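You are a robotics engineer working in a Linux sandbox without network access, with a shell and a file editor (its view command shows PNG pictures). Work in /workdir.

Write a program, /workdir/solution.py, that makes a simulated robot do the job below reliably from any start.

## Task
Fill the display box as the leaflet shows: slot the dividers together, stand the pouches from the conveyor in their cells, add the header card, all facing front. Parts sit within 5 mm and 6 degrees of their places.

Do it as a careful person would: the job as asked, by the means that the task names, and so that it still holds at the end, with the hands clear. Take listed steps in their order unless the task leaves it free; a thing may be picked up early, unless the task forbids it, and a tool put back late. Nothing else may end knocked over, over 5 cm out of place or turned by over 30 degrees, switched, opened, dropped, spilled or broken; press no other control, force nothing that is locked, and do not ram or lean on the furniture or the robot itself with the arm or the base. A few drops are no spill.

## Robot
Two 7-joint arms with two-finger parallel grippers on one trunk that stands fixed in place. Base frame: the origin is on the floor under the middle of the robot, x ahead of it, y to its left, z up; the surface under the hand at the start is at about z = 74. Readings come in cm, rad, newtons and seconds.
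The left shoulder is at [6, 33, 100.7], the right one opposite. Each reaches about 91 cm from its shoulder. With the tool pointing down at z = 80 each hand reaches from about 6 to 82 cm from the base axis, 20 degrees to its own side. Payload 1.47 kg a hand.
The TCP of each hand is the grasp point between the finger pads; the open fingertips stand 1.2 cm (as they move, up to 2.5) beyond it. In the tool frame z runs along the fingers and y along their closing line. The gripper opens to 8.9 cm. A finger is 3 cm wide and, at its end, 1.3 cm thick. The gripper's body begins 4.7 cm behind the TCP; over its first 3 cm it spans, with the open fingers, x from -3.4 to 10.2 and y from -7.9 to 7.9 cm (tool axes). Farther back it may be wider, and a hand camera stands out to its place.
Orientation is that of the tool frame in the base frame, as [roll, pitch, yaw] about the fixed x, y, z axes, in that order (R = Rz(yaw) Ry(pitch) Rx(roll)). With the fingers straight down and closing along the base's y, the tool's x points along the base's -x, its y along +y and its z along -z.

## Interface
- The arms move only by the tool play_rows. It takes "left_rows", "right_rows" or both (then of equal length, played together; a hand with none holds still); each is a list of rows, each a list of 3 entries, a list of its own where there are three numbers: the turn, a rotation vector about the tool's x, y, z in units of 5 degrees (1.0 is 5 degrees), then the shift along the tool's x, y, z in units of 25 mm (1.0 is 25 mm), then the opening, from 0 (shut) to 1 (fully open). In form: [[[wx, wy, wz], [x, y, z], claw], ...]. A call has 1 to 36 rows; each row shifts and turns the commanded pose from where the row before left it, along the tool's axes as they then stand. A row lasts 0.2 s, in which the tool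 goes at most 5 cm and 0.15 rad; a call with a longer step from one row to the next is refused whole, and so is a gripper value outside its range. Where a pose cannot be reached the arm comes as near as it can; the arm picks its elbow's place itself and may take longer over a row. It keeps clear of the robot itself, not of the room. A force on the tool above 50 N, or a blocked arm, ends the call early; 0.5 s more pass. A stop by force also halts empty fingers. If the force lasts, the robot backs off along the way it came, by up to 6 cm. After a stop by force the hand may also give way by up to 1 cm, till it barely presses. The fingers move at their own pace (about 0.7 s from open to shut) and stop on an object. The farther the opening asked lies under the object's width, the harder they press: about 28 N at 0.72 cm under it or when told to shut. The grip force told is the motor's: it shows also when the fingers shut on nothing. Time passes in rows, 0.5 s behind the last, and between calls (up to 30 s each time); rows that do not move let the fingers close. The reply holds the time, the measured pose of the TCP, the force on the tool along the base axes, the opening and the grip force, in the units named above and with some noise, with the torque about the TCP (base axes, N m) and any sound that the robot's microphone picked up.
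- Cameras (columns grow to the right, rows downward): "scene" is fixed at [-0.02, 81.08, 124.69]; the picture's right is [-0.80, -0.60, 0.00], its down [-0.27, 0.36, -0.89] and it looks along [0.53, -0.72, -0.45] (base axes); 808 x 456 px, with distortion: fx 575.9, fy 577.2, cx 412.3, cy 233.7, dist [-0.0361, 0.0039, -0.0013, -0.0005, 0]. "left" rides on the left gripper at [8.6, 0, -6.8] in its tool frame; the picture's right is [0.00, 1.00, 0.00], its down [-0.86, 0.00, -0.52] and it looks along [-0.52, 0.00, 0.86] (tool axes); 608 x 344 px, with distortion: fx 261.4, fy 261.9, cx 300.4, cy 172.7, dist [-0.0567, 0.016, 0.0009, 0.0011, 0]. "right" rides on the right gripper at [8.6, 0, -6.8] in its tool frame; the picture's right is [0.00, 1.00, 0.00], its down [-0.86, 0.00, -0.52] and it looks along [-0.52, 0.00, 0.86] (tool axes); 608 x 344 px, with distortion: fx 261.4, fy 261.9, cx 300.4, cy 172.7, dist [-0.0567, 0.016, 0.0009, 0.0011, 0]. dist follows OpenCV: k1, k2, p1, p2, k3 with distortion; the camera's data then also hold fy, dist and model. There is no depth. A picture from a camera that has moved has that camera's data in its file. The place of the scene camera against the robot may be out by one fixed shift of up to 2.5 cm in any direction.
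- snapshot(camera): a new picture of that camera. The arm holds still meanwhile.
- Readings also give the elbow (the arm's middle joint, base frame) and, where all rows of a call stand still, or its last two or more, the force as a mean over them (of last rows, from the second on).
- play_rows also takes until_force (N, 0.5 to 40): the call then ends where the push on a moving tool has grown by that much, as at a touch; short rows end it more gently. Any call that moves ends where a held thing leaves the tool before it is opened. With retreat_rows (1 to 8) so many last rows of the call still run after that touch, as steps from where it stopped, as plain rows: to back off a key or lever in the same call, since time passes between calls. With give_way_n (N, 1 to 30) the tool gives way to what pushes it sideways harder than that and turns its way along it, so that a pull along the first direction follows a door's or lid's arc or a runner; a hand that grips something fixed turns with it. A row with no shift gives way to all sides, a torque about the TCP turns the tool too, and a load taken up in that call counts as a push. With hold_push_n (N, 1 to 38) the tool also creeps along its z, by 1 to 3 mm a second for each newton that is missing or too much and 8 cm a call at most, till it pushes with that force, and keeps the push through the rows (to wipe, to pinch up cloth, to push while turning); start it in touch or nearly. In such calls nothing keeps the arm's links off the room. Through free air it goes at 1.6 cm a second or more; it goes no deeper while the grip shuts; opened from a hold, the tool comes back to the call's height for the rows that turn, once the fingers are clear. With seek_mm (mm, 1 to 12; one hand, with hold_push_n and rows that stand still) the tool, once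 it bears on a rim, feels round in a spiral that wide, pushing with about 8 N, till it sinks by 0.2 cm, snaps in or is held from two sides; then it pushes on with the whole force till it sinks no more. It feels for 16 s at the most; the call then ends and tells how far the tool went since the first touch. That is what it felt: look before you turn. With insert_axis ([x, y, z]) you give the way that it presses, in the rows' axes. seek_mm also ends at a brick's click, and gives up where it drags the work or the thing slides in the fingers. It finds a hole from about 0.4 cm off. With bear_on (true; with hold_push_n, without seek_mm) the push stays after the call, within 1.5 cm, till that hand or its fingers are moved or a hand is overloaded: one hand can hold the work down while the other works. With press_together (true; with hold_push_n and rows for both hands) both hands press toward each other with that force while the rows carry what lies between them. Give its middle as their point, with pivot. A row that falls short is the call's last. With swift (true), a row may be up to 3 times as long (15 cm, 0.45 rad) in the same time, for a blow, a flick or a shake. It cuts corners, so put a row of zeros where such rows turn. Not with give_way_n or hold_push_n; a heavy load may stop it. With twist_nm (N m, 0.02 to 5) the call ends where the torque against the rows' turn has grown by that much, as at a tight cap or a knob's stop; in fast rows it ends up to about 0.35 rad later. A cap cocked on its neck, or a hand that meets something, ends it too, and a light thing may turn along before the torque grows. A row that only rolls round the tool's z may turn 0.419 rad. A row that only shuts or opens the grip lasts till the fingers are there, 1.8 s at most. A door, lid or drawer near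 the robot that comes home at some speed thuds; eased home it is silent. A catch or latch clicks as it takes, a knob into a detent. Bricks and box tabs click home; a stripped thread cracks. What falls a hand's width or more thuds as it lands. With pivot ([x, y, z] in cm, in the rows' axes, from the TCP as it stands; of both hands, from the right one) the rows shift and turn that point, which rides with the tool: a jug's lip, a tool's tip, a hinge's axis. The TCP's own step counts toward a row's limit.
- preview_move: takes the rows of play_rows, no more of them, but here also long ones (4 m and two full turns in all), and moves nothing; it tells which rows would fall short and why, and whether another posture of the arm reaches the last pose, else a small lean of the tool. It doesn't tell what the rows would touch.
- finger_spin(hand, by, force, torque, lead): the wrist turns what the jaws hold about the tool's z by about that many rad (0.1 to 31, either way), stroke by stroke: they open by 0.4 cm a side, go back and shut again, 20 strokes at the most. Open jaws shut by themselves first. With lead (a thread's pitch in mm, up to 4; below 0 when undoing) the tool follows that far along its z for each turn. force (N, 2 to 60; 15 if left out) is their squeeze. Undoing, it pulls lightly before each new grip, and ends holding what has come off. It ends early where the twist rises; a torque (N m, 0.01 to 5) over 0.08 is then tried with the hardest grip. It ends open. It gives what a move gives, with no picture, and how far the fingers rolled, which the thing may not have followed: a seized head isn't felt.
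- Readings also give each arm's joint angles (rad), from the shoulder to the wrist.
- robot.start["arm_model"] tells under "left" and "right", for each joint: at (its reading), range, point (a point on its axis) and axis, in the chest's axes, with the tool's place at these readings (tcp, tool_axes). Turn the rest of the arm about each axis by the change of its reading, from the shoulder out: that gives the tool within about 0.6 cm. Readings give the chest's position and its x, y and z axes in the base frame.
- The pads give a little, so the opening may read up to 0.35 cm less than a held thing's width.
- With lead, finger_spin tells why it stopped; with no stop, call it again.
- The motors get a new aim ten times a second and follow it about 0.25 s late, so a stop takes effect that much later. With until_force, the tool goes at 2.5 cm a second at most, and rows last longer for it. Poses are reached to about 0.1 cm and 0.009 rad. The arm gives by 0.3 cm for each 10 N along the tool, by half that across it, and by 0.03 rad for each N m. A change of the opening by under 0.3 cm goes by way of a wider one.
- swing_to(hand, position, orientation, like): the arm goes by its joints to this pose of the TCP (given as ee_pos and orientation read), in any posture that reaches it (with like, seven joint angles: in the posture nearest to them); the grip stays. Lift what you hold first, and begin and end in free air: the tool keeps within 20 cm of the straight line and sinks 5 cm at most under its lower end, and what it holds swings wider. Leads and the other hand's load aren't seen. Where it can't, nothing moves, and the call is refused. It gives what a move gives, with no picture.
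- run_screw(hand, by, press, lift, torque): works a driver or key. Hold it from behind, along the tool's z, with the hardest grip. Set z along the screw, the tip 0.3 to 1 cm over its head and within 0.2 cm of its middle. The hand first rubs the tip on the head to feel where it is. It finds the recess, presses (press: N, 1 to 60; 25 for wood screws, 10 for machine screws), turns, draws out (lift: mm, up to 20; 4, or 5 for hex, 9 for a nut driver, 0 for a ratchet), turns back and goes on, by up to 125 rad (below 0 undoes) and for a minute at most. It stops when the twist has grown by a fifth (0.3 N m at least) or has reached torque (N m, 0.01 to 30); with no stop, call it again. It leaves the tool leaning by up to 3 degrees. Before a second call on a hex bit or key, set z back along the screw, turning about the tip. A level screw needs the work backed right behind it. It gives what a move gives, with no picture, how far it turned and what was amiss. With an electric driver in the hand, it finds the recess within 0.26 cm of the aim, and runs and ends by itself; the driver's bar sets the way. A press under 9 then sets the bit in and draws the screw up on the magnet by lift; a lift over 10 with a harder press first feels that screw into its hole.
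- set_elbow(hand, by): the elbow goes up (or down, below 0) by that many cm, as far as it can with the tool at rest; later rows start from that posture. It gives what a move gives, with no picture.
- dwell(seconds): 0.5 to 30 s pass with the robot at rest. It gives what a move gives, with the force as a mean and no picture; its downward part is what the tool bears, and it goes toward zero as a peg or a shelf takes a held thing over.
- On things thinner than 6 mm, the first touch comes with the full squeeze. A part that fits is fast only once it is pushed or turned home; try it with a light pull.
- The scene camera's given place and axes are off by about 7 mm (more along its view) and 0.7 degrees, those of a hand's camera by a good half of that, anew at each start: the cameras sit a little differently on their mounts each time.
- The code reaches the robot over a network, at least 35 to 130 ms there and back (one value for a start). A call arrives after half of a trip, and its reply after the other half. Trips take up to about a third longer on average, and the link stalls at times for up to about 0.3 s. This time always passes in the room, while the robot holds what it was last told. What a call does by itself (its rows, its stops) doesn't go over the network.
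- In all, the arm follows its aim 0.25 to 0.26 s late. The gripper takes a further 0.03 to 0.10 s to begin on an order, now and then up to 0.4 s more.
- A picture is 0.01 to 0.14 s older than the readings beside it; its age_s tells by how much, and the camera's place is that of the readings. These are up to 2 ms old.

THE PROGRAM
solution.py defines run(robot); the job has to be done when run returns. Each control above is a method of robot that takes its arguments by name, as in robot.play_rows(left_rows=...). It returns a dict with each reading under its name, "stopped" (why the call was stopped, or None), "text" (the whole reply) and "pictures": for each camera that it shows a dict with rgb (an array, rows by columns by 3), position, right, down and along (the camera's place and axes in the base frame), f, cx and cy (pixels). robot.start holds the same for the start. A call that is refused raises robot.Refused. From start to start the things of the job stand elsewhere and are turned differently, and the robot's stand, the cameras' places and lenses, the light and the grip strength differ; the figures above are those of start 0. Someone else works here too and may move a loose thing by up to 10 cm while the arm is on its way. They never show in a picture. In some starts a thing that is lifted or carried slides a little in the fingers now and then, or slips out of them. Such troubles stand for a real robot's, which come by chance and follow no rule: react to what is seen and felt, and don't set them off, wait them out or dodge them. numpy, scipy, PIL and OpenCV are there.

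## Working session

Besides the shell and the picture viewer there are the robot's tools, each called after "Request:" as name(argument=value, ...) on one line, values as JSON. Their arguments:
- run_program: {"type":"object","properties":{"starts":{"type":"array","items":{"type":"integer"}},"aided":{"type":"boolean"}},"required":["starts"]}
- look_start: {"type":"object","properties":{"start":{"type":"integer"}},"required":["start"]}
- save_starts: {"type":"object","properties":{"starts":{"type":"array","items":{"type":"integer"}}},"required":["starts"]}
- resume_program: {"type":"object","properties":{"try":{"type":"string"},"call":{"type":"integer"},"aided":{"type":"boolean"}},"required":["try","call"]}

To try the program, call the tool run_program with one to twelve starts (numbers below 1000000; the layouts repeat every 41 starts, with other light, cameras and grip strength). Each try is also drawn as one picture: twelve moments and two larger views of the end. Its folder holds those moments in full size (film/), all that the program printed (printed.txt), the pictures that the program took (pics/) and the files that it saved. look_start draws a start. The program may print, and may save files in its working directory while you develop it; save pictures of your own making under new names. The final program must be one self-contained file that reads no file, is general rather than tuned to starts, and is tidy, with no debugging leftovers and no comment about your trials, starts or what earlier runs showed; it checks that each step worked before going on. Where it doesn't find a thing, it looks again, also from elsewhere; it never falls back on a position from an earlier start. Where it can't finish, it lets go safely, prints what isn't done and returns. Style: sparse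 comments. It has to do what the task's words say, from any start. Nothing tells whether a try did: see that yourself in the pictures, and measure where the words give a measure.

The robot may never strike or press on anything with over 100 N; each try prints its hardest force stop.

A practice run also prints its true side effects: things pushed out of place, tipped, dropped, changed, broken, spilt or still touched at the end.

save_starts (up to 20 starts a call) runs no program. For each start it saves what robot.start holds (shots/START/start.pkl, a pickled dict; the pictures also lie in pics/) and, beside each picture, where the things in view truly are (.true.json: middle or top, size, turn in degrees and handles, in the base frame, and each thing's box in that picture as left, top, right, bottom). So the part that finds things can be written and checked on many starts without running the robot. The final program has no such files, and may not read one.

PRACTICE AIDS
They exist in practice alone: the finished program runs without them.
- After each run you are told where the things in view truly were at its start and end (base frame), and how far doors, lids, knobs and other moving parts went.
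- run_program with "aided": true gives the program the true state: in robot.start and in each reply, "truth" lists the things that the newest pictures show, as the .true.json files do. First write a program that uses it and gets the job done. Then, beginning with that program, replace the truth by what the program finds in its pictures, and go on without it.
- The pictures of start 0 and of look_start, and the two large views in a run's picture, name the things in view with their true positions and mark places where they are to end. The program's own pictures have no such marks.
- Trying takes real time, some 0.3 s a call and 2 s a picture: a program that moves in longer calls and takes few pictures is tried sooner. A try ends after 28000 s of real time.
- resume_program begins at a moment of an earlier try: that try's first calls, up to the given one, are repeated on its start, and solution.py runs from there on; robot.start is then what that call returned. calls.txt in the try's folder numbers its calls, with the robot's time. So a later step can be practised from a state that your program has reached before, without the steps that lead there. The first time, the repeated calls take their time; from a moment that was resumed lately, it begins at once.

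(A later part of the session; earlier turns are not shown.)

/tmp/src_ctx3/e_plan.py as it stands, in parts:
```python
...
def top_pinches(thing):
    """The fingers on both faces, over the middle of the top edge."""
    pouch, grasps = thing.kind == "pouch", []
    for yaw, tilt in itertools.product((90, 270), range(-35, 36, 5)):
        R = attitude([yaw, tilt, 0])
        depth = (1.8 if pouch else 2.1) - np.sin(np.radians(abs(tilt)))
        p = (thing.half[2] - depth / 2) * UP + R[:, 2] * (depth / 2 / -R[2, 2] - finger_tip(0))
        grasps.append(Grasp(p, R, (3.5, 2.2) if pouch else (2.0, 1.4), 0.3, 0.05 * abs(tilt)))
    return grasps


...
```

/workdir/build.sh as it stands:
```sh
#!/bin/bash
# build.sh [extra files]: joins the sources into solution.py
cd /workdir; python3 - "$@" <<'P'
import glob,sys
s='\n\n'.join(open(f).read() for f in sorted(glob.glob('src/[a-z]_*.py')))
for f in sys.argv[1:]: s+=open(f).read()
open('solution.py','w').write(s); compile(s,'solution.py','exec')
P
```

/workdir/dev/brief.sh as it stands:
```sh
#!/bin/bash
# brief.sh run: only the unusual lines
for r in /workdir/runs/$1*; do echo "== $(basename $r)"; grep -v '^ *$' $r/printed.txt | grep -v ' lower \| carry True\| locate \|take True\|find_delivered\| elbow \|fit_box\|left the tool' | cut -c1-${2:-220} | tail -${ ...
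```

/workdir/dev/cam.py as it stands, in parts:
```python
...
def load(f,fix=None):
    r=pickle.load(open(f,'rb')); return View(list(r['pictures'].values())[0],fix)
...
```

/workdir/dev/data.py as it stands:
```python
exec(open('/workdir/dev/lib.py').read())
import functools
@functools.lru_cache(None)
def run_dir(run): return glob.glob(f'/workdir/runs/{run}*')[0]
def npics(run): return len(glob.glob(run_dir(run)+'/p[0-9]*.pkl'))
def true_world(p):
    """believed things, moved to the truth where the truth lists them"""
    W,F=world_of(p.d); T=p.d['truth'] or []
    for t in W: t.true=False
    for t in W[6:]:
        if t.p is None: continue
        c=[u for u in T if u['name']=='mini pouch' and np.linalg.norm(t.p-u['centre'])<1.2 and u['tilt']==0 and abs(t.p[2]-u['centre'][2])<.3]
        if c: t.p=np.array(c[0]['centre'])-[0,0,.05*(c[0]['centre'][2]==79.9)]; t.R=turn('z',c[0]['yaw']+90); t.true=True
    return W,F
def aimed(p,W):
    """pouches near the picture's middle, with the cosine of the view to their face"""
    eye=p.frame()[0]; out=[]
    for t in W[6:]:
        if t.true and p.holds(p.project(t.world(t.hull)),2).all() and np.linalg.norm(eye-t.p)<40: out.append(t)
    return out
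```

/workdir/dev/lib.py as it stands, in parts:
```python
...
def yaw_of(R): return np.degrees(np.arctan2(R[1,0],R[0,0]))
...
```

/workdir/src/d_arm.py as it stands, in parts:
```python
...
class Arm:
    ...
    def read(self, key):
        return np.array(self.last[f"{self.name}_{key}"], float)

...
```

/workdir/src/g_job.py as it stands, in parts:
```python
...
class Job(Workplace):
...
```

View /workdir/runs/015_start12/film.png

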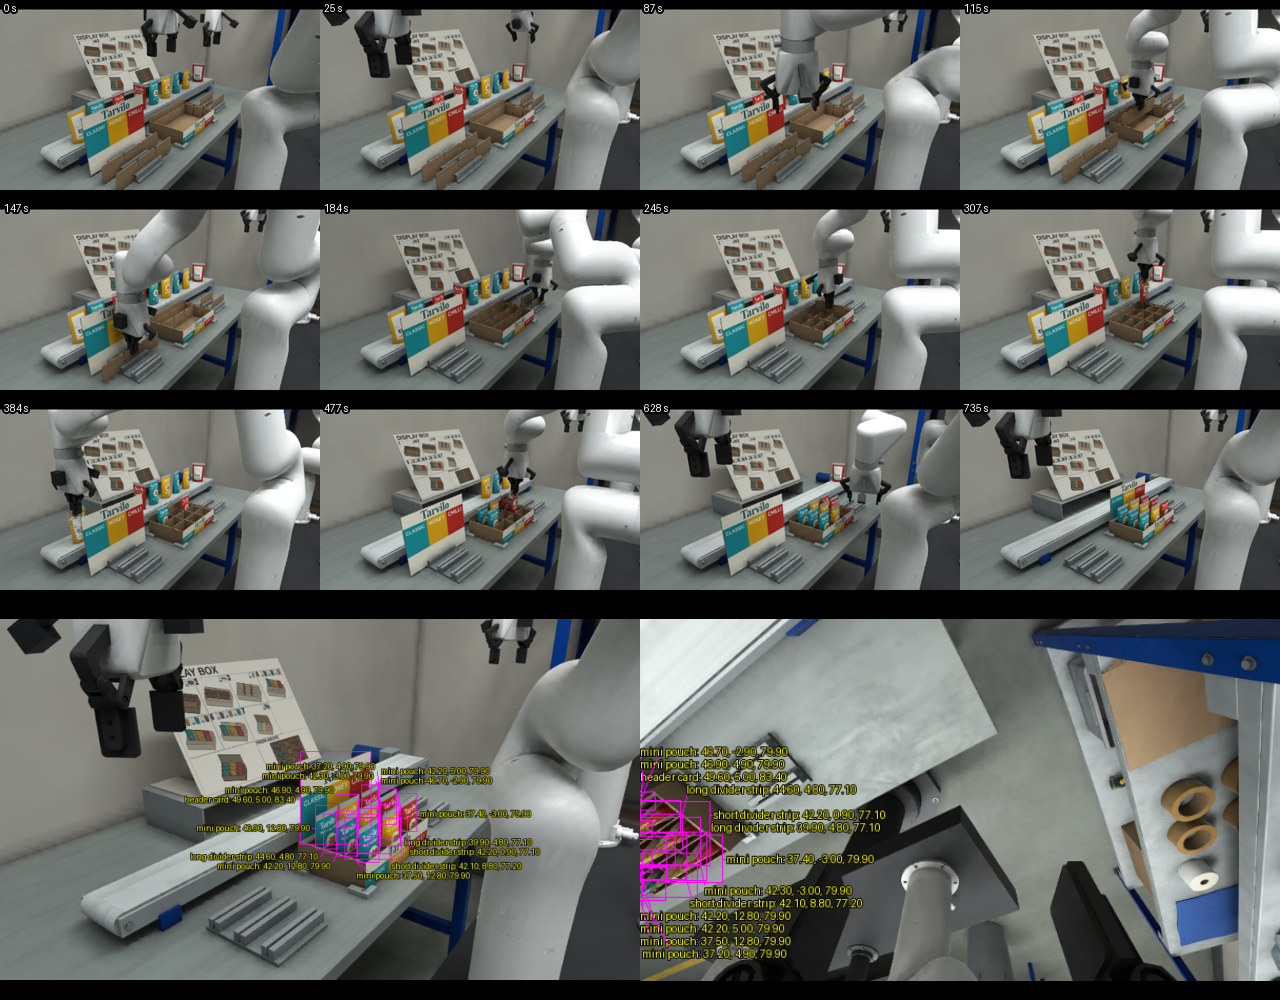

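```bash
cd /workdir && grep -h 'pouch' runs/015_start13/printed.txt runs/015_start12/printed.txt| grep -v 'find_del\|locate.* 11.5\]' | sed 's/ pouch at//; s/doubt.*//; s/\[[0-9.]*s\]//; s/  */ /g' | cut -c1-130 | awk 'NR<=24 || (NR>=45 && NR<=54)'; grep -h 'divider' runs/015_start6/printed.txt | sed -n 5,16p | cut -c1-200
```

```text
 296.6 c150 p35 take True left [96. 10. 0.] red [18.1 18.5 11.5] y-84 t0 ERR [-0.02 0.12 0. ] dy0 T1 w0.33 
 302.4 c152 p35 carry True red [ 4.8 -7.8 12.7] y-89 t0 ERR [0.04 0.12 0.24] dy-0 T1 w0.25 
 310.5 c158 p36 lower 0.33 F[ 0.2 -0.6 0.7] red [ 4.8 -7.9 6.2] y-89 t0 ERR [-0.03 0.13 0.28] dy1 T0 w0.25 
 319.8 c164 p38 locate red [ 4.7 -8. 5.8] y-89 t0 ERR [-0.07 0.06 -0.05] dy1 T0 
 345.9 c173 p41 take True left [182. 5. -0.] teal [17.3 28.1 11.5] y-178 t0 ERR [ 0.02 -0.04 -0. ] dy0 T1 w0.31 
 351.5 c175 p41 carry True teal [ 4.7 7.9 12.8] y-90 t0 ERR [ 0.02 0.02 -0.02] dy0 T1 w0.31 
 358.8 c180 p42 lower 0.28 F[-0.6 -0.6 0.8] teal [4.8 7.9 6.1] y-90 t0 ERR [-0.02 -0.08 0.23] dy0 T0 w0.22 
 366.0 c186 p44 locate teal [4.7 8.1 5.8] y-89 t0 ERR [-0. 0.11 -0.05] dy1 T0 
 383.8 c194 p47 take True left [120. 5. -0.] yellow [19.4 41.2 11.5] y120 t0 ERR [ 0.11 0.13 -0.1 ] dy-1 T2 w0.37 
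 392.9 c196 p47 carry True yellow [ 4.8 -0.1 12.6] y-90 t0 ERR [-0.05 -0.05 -0.06] dy-1 T1 w0.37 
 403.1 c204 p48 lower 0.01 F[-0.6 -0.8 0.5] yellow [ 4.7 -0.1 5.9] y-90 t0 ERR [ 0.01 -0.06 -0.04] dy0 T1 w0.37 
 413.9 c210 p50 locate yellow [4.8 0.1 5.8] y-89 t0 ERR [ 0.07 0.1 -0.05] dy1 T0 
 427.7 c218 p53 take True left [97. 35. 0.] teal [17.3 -1.7 11.5] y-83 t0 ERR [ 0.04 0.09 -0. ] dy1 T0 w0.45 
 432.5 c220 p53 carry True teal [-0. 7.9 12.9] y-90 t0 ERR [-0.01 0.22 0.59] dy0 T1 w0.21 
 439.8 c226 p54 lower 0.73 F[1.1 0.3 0.7] teal [0. 7.9 6.6] y-90 t0 ERR [0.07 0.25 0.58] dy0 T2 w0.21 
 449.7 c232 p56 locate teal [-0. 7.6 5.8] y-89 t0 ERR [ 0.02 0.06 -0.05] dy1 T0 
 476.3 c243 p59 take True right [260. 10. -0.] yellow [ 18.1 -11. 11.5] y-100 t0 ERR [-0.13 0.11 0. ] dy1 T2 w0.35 
 481.3 c245 p59 carry True yellow [ 0. 0. 12.8] y-90 t0 ERR [-0.1 0.09 -0. ] dy0 T2 w0.35 
 488.8 c250 p60 lower 0.04 F[ 0.3 -0.2 1.1] yellow [0.1 0. 5.9] y-90 t0 ERR [-0.08 0.1 -0.01] dy0 T2 w0.35 
 498.2 c256 p62 locate yellow [ 0.4 -0.1 5.8] y-90 t0 ERR [ 0.01 0. -0.05] dy-0 T0 
 507.8 c260 p63 take True right [90. 0. 0.] yellow [ 0.4 -0.1 5.8] y-90 t0 ERR [ 0.01 0. -0.05] dy-0 T1 w0.36 
 510.7 c262 p63 carry True yellow [-0.1 0. 12.8] y-90 t0 ERR [ 0.07 0. -0.06] dy0 T1 w0.36 
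 519.0 c268 p64 lower -0.02 F[-0.6 0.3 0.2] yellow [ 0.1 -0. 5.8] y-90 t0 ERR [ 0.09 -0.03 -0.07] dy0 T1 w0.36 
 526.4 c274 p66 locate yellow [-0.1 -0. 5.8] y-89 t0 ERR [ 0.03 0.07 -0.05] dy1 T0 
 276.5 c149 p35 carry True red [ 4.7 -7.9 12.9] y-90 t0 ERR [-0.15 0.02 -0.11] dy0 T2 w0.34 
 284.7 c154 p36 lower -0.01 F[-0.1 0. 0.2] red [ 4.8 -7.8 5.8] y-90 t0 ERR [-0.09 0.01 -0.06] dy-0 T2 w0.34 
 295.7 c160 p38 locate red [ 5.1 -7.9 5.9] y-90 t0 ERR [ 0.07 -0.03 -0.05] dy-0 T0 
 304.4 c164 p39 take True left [270. -0. 0.] red [ 5.1 -7.9 5.9] y-90 t0 ERR [ 0.07 -0.03 -0.05] dy-0 T1 w0.32 
 308.0 c166 p39 carry True red [ 4.7 -7.9 12.8] y-90 t0 ERR [ 0. -0.02 -0.1 ] dy-0 T1 w0.32 
 316.9 c172 p40 lower -0.02 F[ 0.9 -0.6 0.2] red [ 4.7 -8. 5.8] y-90 t0 ERR [ 0.03 -0.04 -0.07] dy0 T1 w0.32 
 324.9 c178 p42 locate red [ 4.6 -7.9 5.8] y-90 t0 ERR [ 0.05 -0.06 -0.05] dy0 T0 
 348.6 c190 p47 take True left [89. 0. 0.] teal [17.9 28.5 11.5] y-91 t0 ERR [ 0.01 0.02 -0. ] dy0 T1 w0.35 
 354.0 c192 p47 carry True teal [ 4.8 7.9 12.9] y-90 t0 ERR [-0.08 -0.02 -0.09] dy0 T1 w0.35 
 361.7 c197 p48 lower 0.01 F[-0.6 -0.6 0.4] teal [4.8 7.9 5.9] y-90 t0 ERR [ 0. -0. -0.04] dy-0 T0 w0.35 
  91.0 c39 p18 locate long divider at [-5.5 30.5  3.5] y-90 t1 ERR [-0.03  0.04  0.05] dy0 T0 doubt [0.02 0.02 0.51 0.1 ] [1.2s]
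  98.7 c43 p19 take True left [90.  0. -0.] long divider at [-5.5 30.5  3.5] y-90 t0 ERR [ 0.05  0.05 -0.05] dy0 T0 w0.27  [0.4s]
 104.7 c45 p19 carry True long divider at [ 2.4 -0.   9.9] y-90 t0 ERR [ 0.05  0.1  -0.06] dy0 T0 w0.27 [0.3s]
 111.4 c53 p20 lower 3.03 F[-0.1 -0.1 -0.8] long divider at [2.3 0.  6.1] y-90 t0 ERR [0.06 0.06 3.03] dy0 T0 w0.0 [0.0s]
 111.4 c53 p20 has_lost SLIP long divider after 12.7 s, moved [  7.93 -30.5    2.57] [0.0s]
 131.4 c64 p22 locate long divider at [-0.  30.5  3.5] y-90 t0 ERR [-0.05  0.04  0.05] dy-0 T0 doubt [0.01 0.03 0.42 0.08] [1.1s]
 138.8 c68 p23 take True left [270.  -0.   1.] long divider at [ 0.  30.5  3.5] y-90 t1 ERR [-0.03  0.03 -0.05] dy0 T1 w0.28  [0.4s]
 144.2 c70 p23 carry True long divider at [-2.4 -0.1 10.1] y-90 t0 ERR [-0.06  0.06  0.02] dy0 T0 w0.28 [0.2s]
 154.1 c78 p24 lower 0.05 F[-0.4  1.   0.8] long divider at [-2.2 -0.   3.1] y-90 t0 ERR [0.06 0.06 0.05] dy0 T0 w0.28 [0.0s]
 173.4 c90 p26 locate short divider at [ -3.2 -27.    3.5] y-90 t2 ERR [-0.03  0.05 -0.05] dy0 T0 doubt [0.03 0.02 0.75 0.16] [1.7s]
 181.4 c94 p27 take True left [270.   0.   1.] short divider at [ -3.2 -27.    3.5] y-90 t2 ERR [-0.02  0.05 -0.05] dy0 T1 w0.27  [0.2s]
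 188.2 c96 p27 carry True short divider at [ 0.   3.9 10.2] y-180 t0 ERR [ 0.08 -0.04 -0.04] dy0 T0 w0.27 [0.2s]
```

```bash
cd /workdir && cat > dev/sub.py <<'P'
def sub(f,*pairs):
    f='/workdir/'+f; s=open(f).read()
    for a,b in pairs:
        assert s.count(a)==1,(f,a,s.count(a)); s=s.replace(a,b)
    open(f,'w').write(s)
def cut(f,a,b,new=''):
    f='/workdir/'+f; s=open(f).read(); i=s.index(a); j=s.index(b,i) if b else len(s); open(f,'w').write(s[:i]+new+s[j:])
P
python3 - <<'P'
exec(open('/workdir/dev/sub.py').read())
sub('src/e_plan.py',("depth = (1.8 if pouch else 2.1)","depth = (1.55 if pouch else 3.2)"))
P
cat > dev/cfg.py <<'P'

_assign = Job.assign
Job.assign = lambda j: _assign(j)[:7]
P
./build.sh dev/hook.py dev/cfg.py; grep -h "SLIP\|slip" runs/00[89]*/printed.txt | cut -c1-150 | head -20
```

```text
SLIP pouch up after 1.0 s [71.5, 31.8, 93.8, 177.1, 0.0, -0.1] [([71.5, 31.6, 85.5], -3.0, 0)]
SLIP pouch up after 1.0 s [65.1, 38.4, 93.7, 88.9, 0.2, -0.3] [([65.1, 38.5, 85.5], -91.0, 0)]
SLIP pouch up after 1.0 s [65.5, 47.2, 93.7, 79.8, 0.3, -0.1] [([65.5, 47.1, 85.5], -100.0, 0)]
SLIP pouch carry after 5.2 s [50.9, -15.6, 98.2, 101.6, 0.1, -0.2] [([55.0, -23.9, 79.5], -72.0, 0)]
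SLIP pouch out after 2.2 s [63.9, -7.5, 98.2, 150.5, 15.1, 0.1] [([55.5, -2.4, 75.2], 85.0, 99)]
SLIP short up after 2.1 s [40.1, -17.1, 88.4, 270.1, 0.1, 0.2] [([39.9, -16.9, 77.6], -90.0, 4)]
```

Request:
run_program(starts=[6,0], aided=true)

```text
start 6: the program ran to its end; ended at 394 s after 209 calls; force stops 0; side effects: none; picture: runs/016_start6/film.png
truly, at the start (base frame, cm): long divider strip middle [46.5, 45.5, 77.5], turned -90.0 degrees; short divider strip middle [49.0, -12.0, 77.6], turned -90.0 degrees; long divider strip middle [52.0, 45.5, 77.5], turned -90.0 degrees; short divider strip middle [55.0, -12.0, 77.6], turned -90.0 degrees; header card middle [57.9, 45.5, 83.8], turned -90.0 degrees; mini pouch middle [70.7, 52.8, 85.5], turned -98.0 degrees; mini pouch middle [71.0, 42.7, 85.5], turned -90.0 degrees; mini pouch middle [70.0, 33.5, 85.5], turned -84.0 degrees; mini pouch middle [70.8, 23.9, 85.5], turned -45.0 degrees; mini pouch middle [67.5, 14.5, 85.5], turned -2.0 degrees; mini pouch middle [68.5, 2.4, 85.5], turned -176.0 degrees; mini pouch middle [69.7, -7.8, 85.5], turned 151.0 degrees; mini pouch middle [69.7, -16.8, 85.5], turned -78.0 degrees; mini pouch middle [70.4, -32.6, 85.5], turned 8.0 degrees; display box middle [52.4, 15.0, 77.7], turned -90.0 degrees
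truly, at the end (base frame, cm): long divider strip middle [54.6, 14.9, 77.1], turned -90.0 degrees; short divider strip middle [52.2, 18.9, 77.2], turned -180.0 degrees; long divider strip middle [49.9, 14.9, 77.1], turned -90.0 degrees; short divider strip middle [52.3, 11.0, 77.1], turned 180.0 degrees; header card middle [57.9, 45.5, 83.8], turned -90.0 degrees; mini pouch middle [56.9, 15.0, 79.9], turned -90.0 degrees; mini pouch middle [56.8, 22.8, 79.9], turned -90.0 degrees; mini pouch middle [56.8, 7.1, 79.9], turned -90.0 degrees; mini pouch middle [70.8, 23.9, 85.5], turned -45.0 degrees; mini pouch middle [67.5, 14.5, 85.5], turned -2.0 degrees; mini pouch middle [68.5, 2.4, 85.5], turned -176.0 degrees; mini pouch middle [69.7, -7.8, 85.5], turned 151.0 degrees; mini pouch middle [69.7, -16.8, 85.5], turned -78.0 degrees; mini pouch middle [70.4, -32.6, 85.5], turned 8.0 degrees; nut pouch middle [28.7, -87.5, 92.8], turned -87.0 degrees; nut pouch middle [10.7, -87.5, 92.8], turned -93.0 degrees

start 0: the program ran to its end; ended at 398 s after 226 calls; force stops 0; side effects: none; picture: runs/016_start0/film.png
truly, at the start (base frame, cm): long divider strip middle [31.5, 35.5, 77.5], turned -90.0 degrees; short divider strip middle [34.0, -22.0, 77.6], turned -90.0 degrees; long divider strip middle [37.0, 35.5, 77.5], turned -90.0 degrees; short divider strip middle [40.0, -22.0, 77.6], turned -90.0 degrees; header card middle [42.9, 35.5, 83.8], turned -90.0 degrees; mini pouch middle [55.0, 44.3, 85.5], turned -106.0 degrees; mini pouch middle [54.7, 34.6, 85.5], turned -90.0 degrees; mini pouch middle [54.8, 22.5, 85.5], turned -82.0 degrees; mini pouch middle [54.9, 12.7, 85.5], turned -87.0 degrees; mini pouch middle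 [53.7, 3.6, 85.5], turned 39.0 degrees; mini pouch middle [55.0, -6.5, 85.5], turned -97.0 degrees; mini pouch middle [54.8, -17.5, 85.5], turned -87.0 degrees; mini pouch middle [54.9, -29.1, 85.5], turned -87.0 degrees; mini pouch middle [53.6, -45.4, 85.5], turned -109.0 degrees; display box middle [37.4, 5.0, 77.7], turned -90.0 degrees; display leaflet middle [77.4, 0.0, 96.3], turned -90.0 degrees
truly, at the end (base frame, cm): long divider strip middle [39.5, 4.9, 77.1], turned -90.0 degrees; short divider strip middle [37.1, 8.9, 77.2], turned 0.0 degrees; long divider strip middle [34.8, 4.9, 77.1], turned -90.0 degrees; short divider strip middle [37.2, 1.0, 77.2], turned 0.0 degrees; header card middle [43.0, 35.5, 83.8], turned -90.0 degrees; mini pouch middle [41.8, 4.8, 79.9], turned -90.0 degrees; mini pouch middle [41.8, 12.9, 79.9], turned -90.0 degrees; mini pouch middle [41.9, -3.0, 79.9], turned -90.0 degrees; mini pouch middle [54.9, 12.7, 85.5], turned -87.0 degrees; mini pouch middle [53.7, 3.6, 85.5], turned 39.0 degrees; mini pouch middle [55.0, -6.5, 85.5], turned -97.0 degrees; mini pouch middle [54.8, -17.5, 85.5], turned -87.0 degrees; mini pouch middle [54.9, -29.1, 85.5], turned -87.0 degrees; mini pouch middle [53.6, -45.4, 85.5], turned -109.0 degrees
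```

```bash
cd /workdir && dev/brief.sh 016 220 14; grep -h 'take\|lower\|locate.*  5.[89]\]' runs/016*/printed.txt | sed 's/ pouch at//; s/doubt.*//; s/\[[0-9.]*s\]//; s/  */ /g' | cut -c1-130 | grep 'ERR' | head -40
```

```text
== 016_start0
 310.8 c175 p41 has_lost SLIP teal pouch after 1.5 s, moved [-0.03 -0.04  1.54] [0.0s]
 310.8 c175 p41 carry False teal pouch at [17.6 29.5 13. ] y-90 t0 ERR [-0.6  -0.02  1.53] dy0 T1 w0.0 [0.2s]
 397.9 c226 p53 END cpu 76
== 016_start6
 394.3 c209 p50 END cpu 72
 96.7 c45 p19 take True left [90. -0. 1.] long divider at [-5.5 30.5 3.5] y-90 t0 ERR [ 0.04 0.07 -0.05] dy0 T0 w0.3 
 115.0 c57 p20 lower 0.06 F[0.7 0. 0.1] long divider at [2.4 0. 3.2] y-90 t0 ERR [-0.04 -0. 0.06] dy0 T0 w0.3 
 145.6 c72 p23 take True left [90. 0. -0.] long divider at [-0. 30.5 3.5] y-90 t0 ERR [-0. 0.03 -0.05] dy0 T0 w0.29 
 161.3 c83 p24 lower -0.00 F[ 0.1 0.3 -0.2] long divider at [-2.3 -0. 3.1] y-90 t0 ERR [ 0.02 0.04 -0.1 ] dy-0 T0 w0.29 
 187.3 c98 p27 take True left [90. 0. 0.] short divider at [ -3.1 -27. 3.5] y-90 t1 ERR [ 0. 0.03 -0.05] dy0 T0 w0.28 
 205.8 c110 p28 lower 0.06 F[-1.6 -0.3 1.9] short divider at [0.1 3.9 3.2] y0 t0 ERR [-0.01 0.02 -0.04] dy0 T0 w0.28 
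 232.2 c126 p31 take True left [90. -0. -0.] short divider at [ 2.8 -27. 3.5] y-90 t0 ERR [-0.12 0.07 -0.05] dy-0 T0 w0.32 
 248.1 c136 p32 lower 0.05 F[0. 0.7 1.1] short divider at [ 0.1 -4. 3.1] y0 t0 ERR [-0.09 0.05 -0.05] dy0 T0 w0.28 
 273.3 c151 p35 take True left [99. 0. -0.] red [17.8 17.5 11.5] y-81 t0 ERR [ 0.01 0.13 -0. ] dy-0 T0 w0.23 
 287.3 c160 p36 lower 0.03 F[0.2 0.8 0.5] red [ 4.8 -7.9 5.9] y-90 t0 ERR [ 0. 0.14 -0.02] dy0 T0 w0.23 
 297.0 c166 p38 locate red [ 4.8 -7.9 5.9] y-90 t0 ERR [-0.03 0.11 -0.05] dy-0 T0 
 309.3 c174 p41 take True left [90. -0. -0.] teal [17.7 29.5 11.5] y-90 t0 ERR [ 0.1 0. -0. ] dy0 T0 w0.24 
 327.5 c186 p44 take True left [91. 0. 0.] teal [18.1 29.6 11.5] y-89 t0 ERR [-0.08 0.04 -0. ] dy0 T0 w0.26 
 341.0 c195 p45 lower 0.07 F[-0.7 1.3 -0.1] teal [4.6 7.9 5.9] y-90 t0 ERR [-0.04 0.02 0.02] dy0 T0 w0.26 
 368.9 c209 p50 take True left [254. 0. -0.] yellow [17.9 39.4 11.5] y-106 t0 ERR [ 0.07 0.13 -0. ] dy-0 T0 w0.23 
 385.8 c219 p51 lower 0.08 F[-0.6 -0.9 0.5] yellow [ 4.6 -0.1 5.9] y-90 t0 ERR [-0.02 0.15 0.03] dy0 T1 w0.23 
 393.9 c225 p53 locate yellow [ 4.5 -0.1 5.8] y-89 t0 ERR [-0.12 0.08 -0.05] dy1 T0 
 100.6 c43 p19 take True left [90. 0. -1.] long divider at [-5.5 30.5 3.5] y-90 t1 ERR [-0.11 0.05 -0.05] dy0 T1 w0.27 
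 118.0 c55 p20 lower 0.06 F[0. 0.7 0.5] long divider at [ 2.4 -0. 3.2] y-90 t0 ERR [0. 0. 0.06] dy0 T0 w0.27 
 145.9 c70 p23 take True left [270. 0. 0.] long divider at [-0.1 30.5 3.5] y-90 t0 ERR [ 0.06 0.01 -0.05] dy0 T0 w0.28 
 161.4 c81 p24 lower 0.02 F[-1.2 -0.4 0.3] long divider at [-2.3 0. 3.1] y-90 t0 ERR [0.01 0.03 0.02] dy0 T0 w0.28 
 189.6 c97 p27 take True left [270. 0. 0.] short divider at [ -3.2 -26.9 3.5] y-90 t0 ERR [-0.01 0.1 -0.05] dy0 T0 w0.27 
 206.3 c107 p28 lower 0.04 F[0.5 0.4 0.8] short divider at [0.1 4. 3.1] y-180 t0 ERR [ 0.1 -0.03 -0.06] dy0 T0 w0.27 
 233.6 c122 p31 take True left [270. 0. 0.] short divider at [ 2.7 -27. 3.5] y-90 t0 ERR [-0.03 0.03 -0.05] dy0 T0 w0.28 
 249.0 c132 p32 lower 0.01 F[-1.2 1.5 7.3] short divider at [ 0.1 -4. 3.1] y-180 t0 ERR [-0.01 0.04 0.01] dy0 T0 w0.28 
 276.5 c147 p35 take True left [96. 0. 0.] red [17.9 18.4 11.5] y-84 t0 ERR [-0.04 0.03 -0. ] dy-0 T0 w0.24 
 290.4 c155 p36 lower 0.56 F[ 0.6 -0.2 0.5] red [ 4.7 -7.9 6.4] y-90 t0 ERR [0.06 0. 0.51] dy-0 T0 w0.24 
 301.0 c161 p38 locate red [ 4.7 -7.9 5.8] y-90 t0 ERR [ 0.07 -0.02 -0.05] dy0 T0 
 324.3 c170 p41 take True left [90. -5. 0.] teal [18.9 27.7 11.5] y-90 t0 ERR [-0.07 -0.01 -0. ] dy-0 T0 w0.28 
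 338.6 c179 p42 lower 0.06 F[0.6 0.7 0.4] teal [4.6 7.8 5.9] y-90 t0 ERR [-0. 0.01 0.01] dy0 T0 w0.28 
 366.1 c193 p47 take True left [261. 15. -0.] yellow [18.6 37.8 11.5] y-99 t0 ERR [ 0.11 0.01 -0. ] dy-1 T0 w0.29 
 381.4 c202 p48 lower 0.06 F[-0.3 0.1 1. ] yellow [ 4.7 -0. 5.9] y-90 t0 ERR [ 0. -0.02 0.01] dy-0 T0 w0.29 
```

```bash
cd /workdir && cat > dev/boxdrift.py <<'P'
exec(open('/workdir/dev/data.py').read())
for run in sys.argv[1:]:
    last=None; o=[]
    for k in range(17,npics(run)+1):
        d=pickle.load(open(f'{run_dir(run)}/p{k:03d}.pkl','rb')); b=[u['centre'] for u in d['truth'] or [] if u['name']=='display box']
        if b:
            s=f"{(d['things'][0][1][:2]+[.4,0]).round(2)}/{b[0][:2]} {yaw_of(d['things'][0][2]):.1f}"
            if s!=last: o.append(f'{k}:{s}')
            last=s
    print(run,' '.join(o))
P
python3 dev/boxdrift.py 016_start6 015_start12 015_start13
```

```text
016_start6 17:[52.42 15.01]/[52.4, 15.0] 0.1 21:[52.46 15.01]/[52.5, 15.0] 0.1 25:[52.53 15.01]/[52.5, 15.0] 0.1 29:[52.55 15.  ]/[52.5, 15.0] 0.2 33:[52.58 15.02]/[52.5, 15.0] 0.2 37:[52.54 15.  ]/[52.5, 15.0] 0.2 43:[52.58 14.98]/[52.5, 15.0] 0.1
015_start12 17:[42.42  5.  ]/[42.4, 5.0] 0.1 21:[42.39  5.  ]/[42.5, 4.9] 0.1 25:[42.55  5.  ]/[42.5, 4.9] 0.1 29:[42.53  4.95]/[42.5, 4.9] 0.1 33:[42.49  4.93]/[42.5, 4.9] 0.1 37:[42.51  4.95]/[42.5, 4.9] 0.1 41:[42.54  4.95]/[42.5, 4.9] 0.1 49:[42.57  4.93]/[42.5, 4.9] 0.1 61:[42.58  4.91]/[42.5, 4.9] 0.1 67:[42.6   4.93]/[42.5, 4.9] 0.1 73:[42.55  4.93]/[42.5, 4.9] 0.1 79:[42.57  4.89]/[42.5, 4.9] 0.0 85:[42.59  4.89]/[42.5, 4.9] 0.0 91:[42.55  5.  ]/[42.5, 4.9] 0.1 97:[42.57  4.99]/[42.5, 4.9] 0.1
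015_start13 17:[52.38 -4.96]/[52.4, -5.0] 0.1 21:[52.41 -4.96]/[52.5, -5.1] 0.2 25:[52.56 -4.96]/[52.5, -5.1] 0.2 29:[52.49 -5.01]/[52.5, -5.1] 0.3 33:[52.44 -5.01]/[52.5, -5.1] 0.3 37:[52.45 -5.  ]/[52.5, -5.1] 0.3 43:[52.52 -5.02]/[52.5, -5.1] 0.3 49:[52.54 -5.02]/[52.5, -5.1] 0.3 55:[52.48 -5.02]/[52.5, -5.1] 0.3 61:[52.54 -5.02]/[52.5, -5.1] 0.3 65:[52.5  -5.02]/[52.5, -5.1] 0.3 74:[52.51 -5.  ]/[52.5, -5.1] 0.3 80:[52.5  -5.01]/[52.5, -5.0] 0.3 88:[52.49 -5.  ]/[52.5, -5.0] 0.3 94:[52.45 -4.96]/[52.5, -5.0] 0.3 100:[52.45 -4.99]/[52.5, -5.0] 0.3
```

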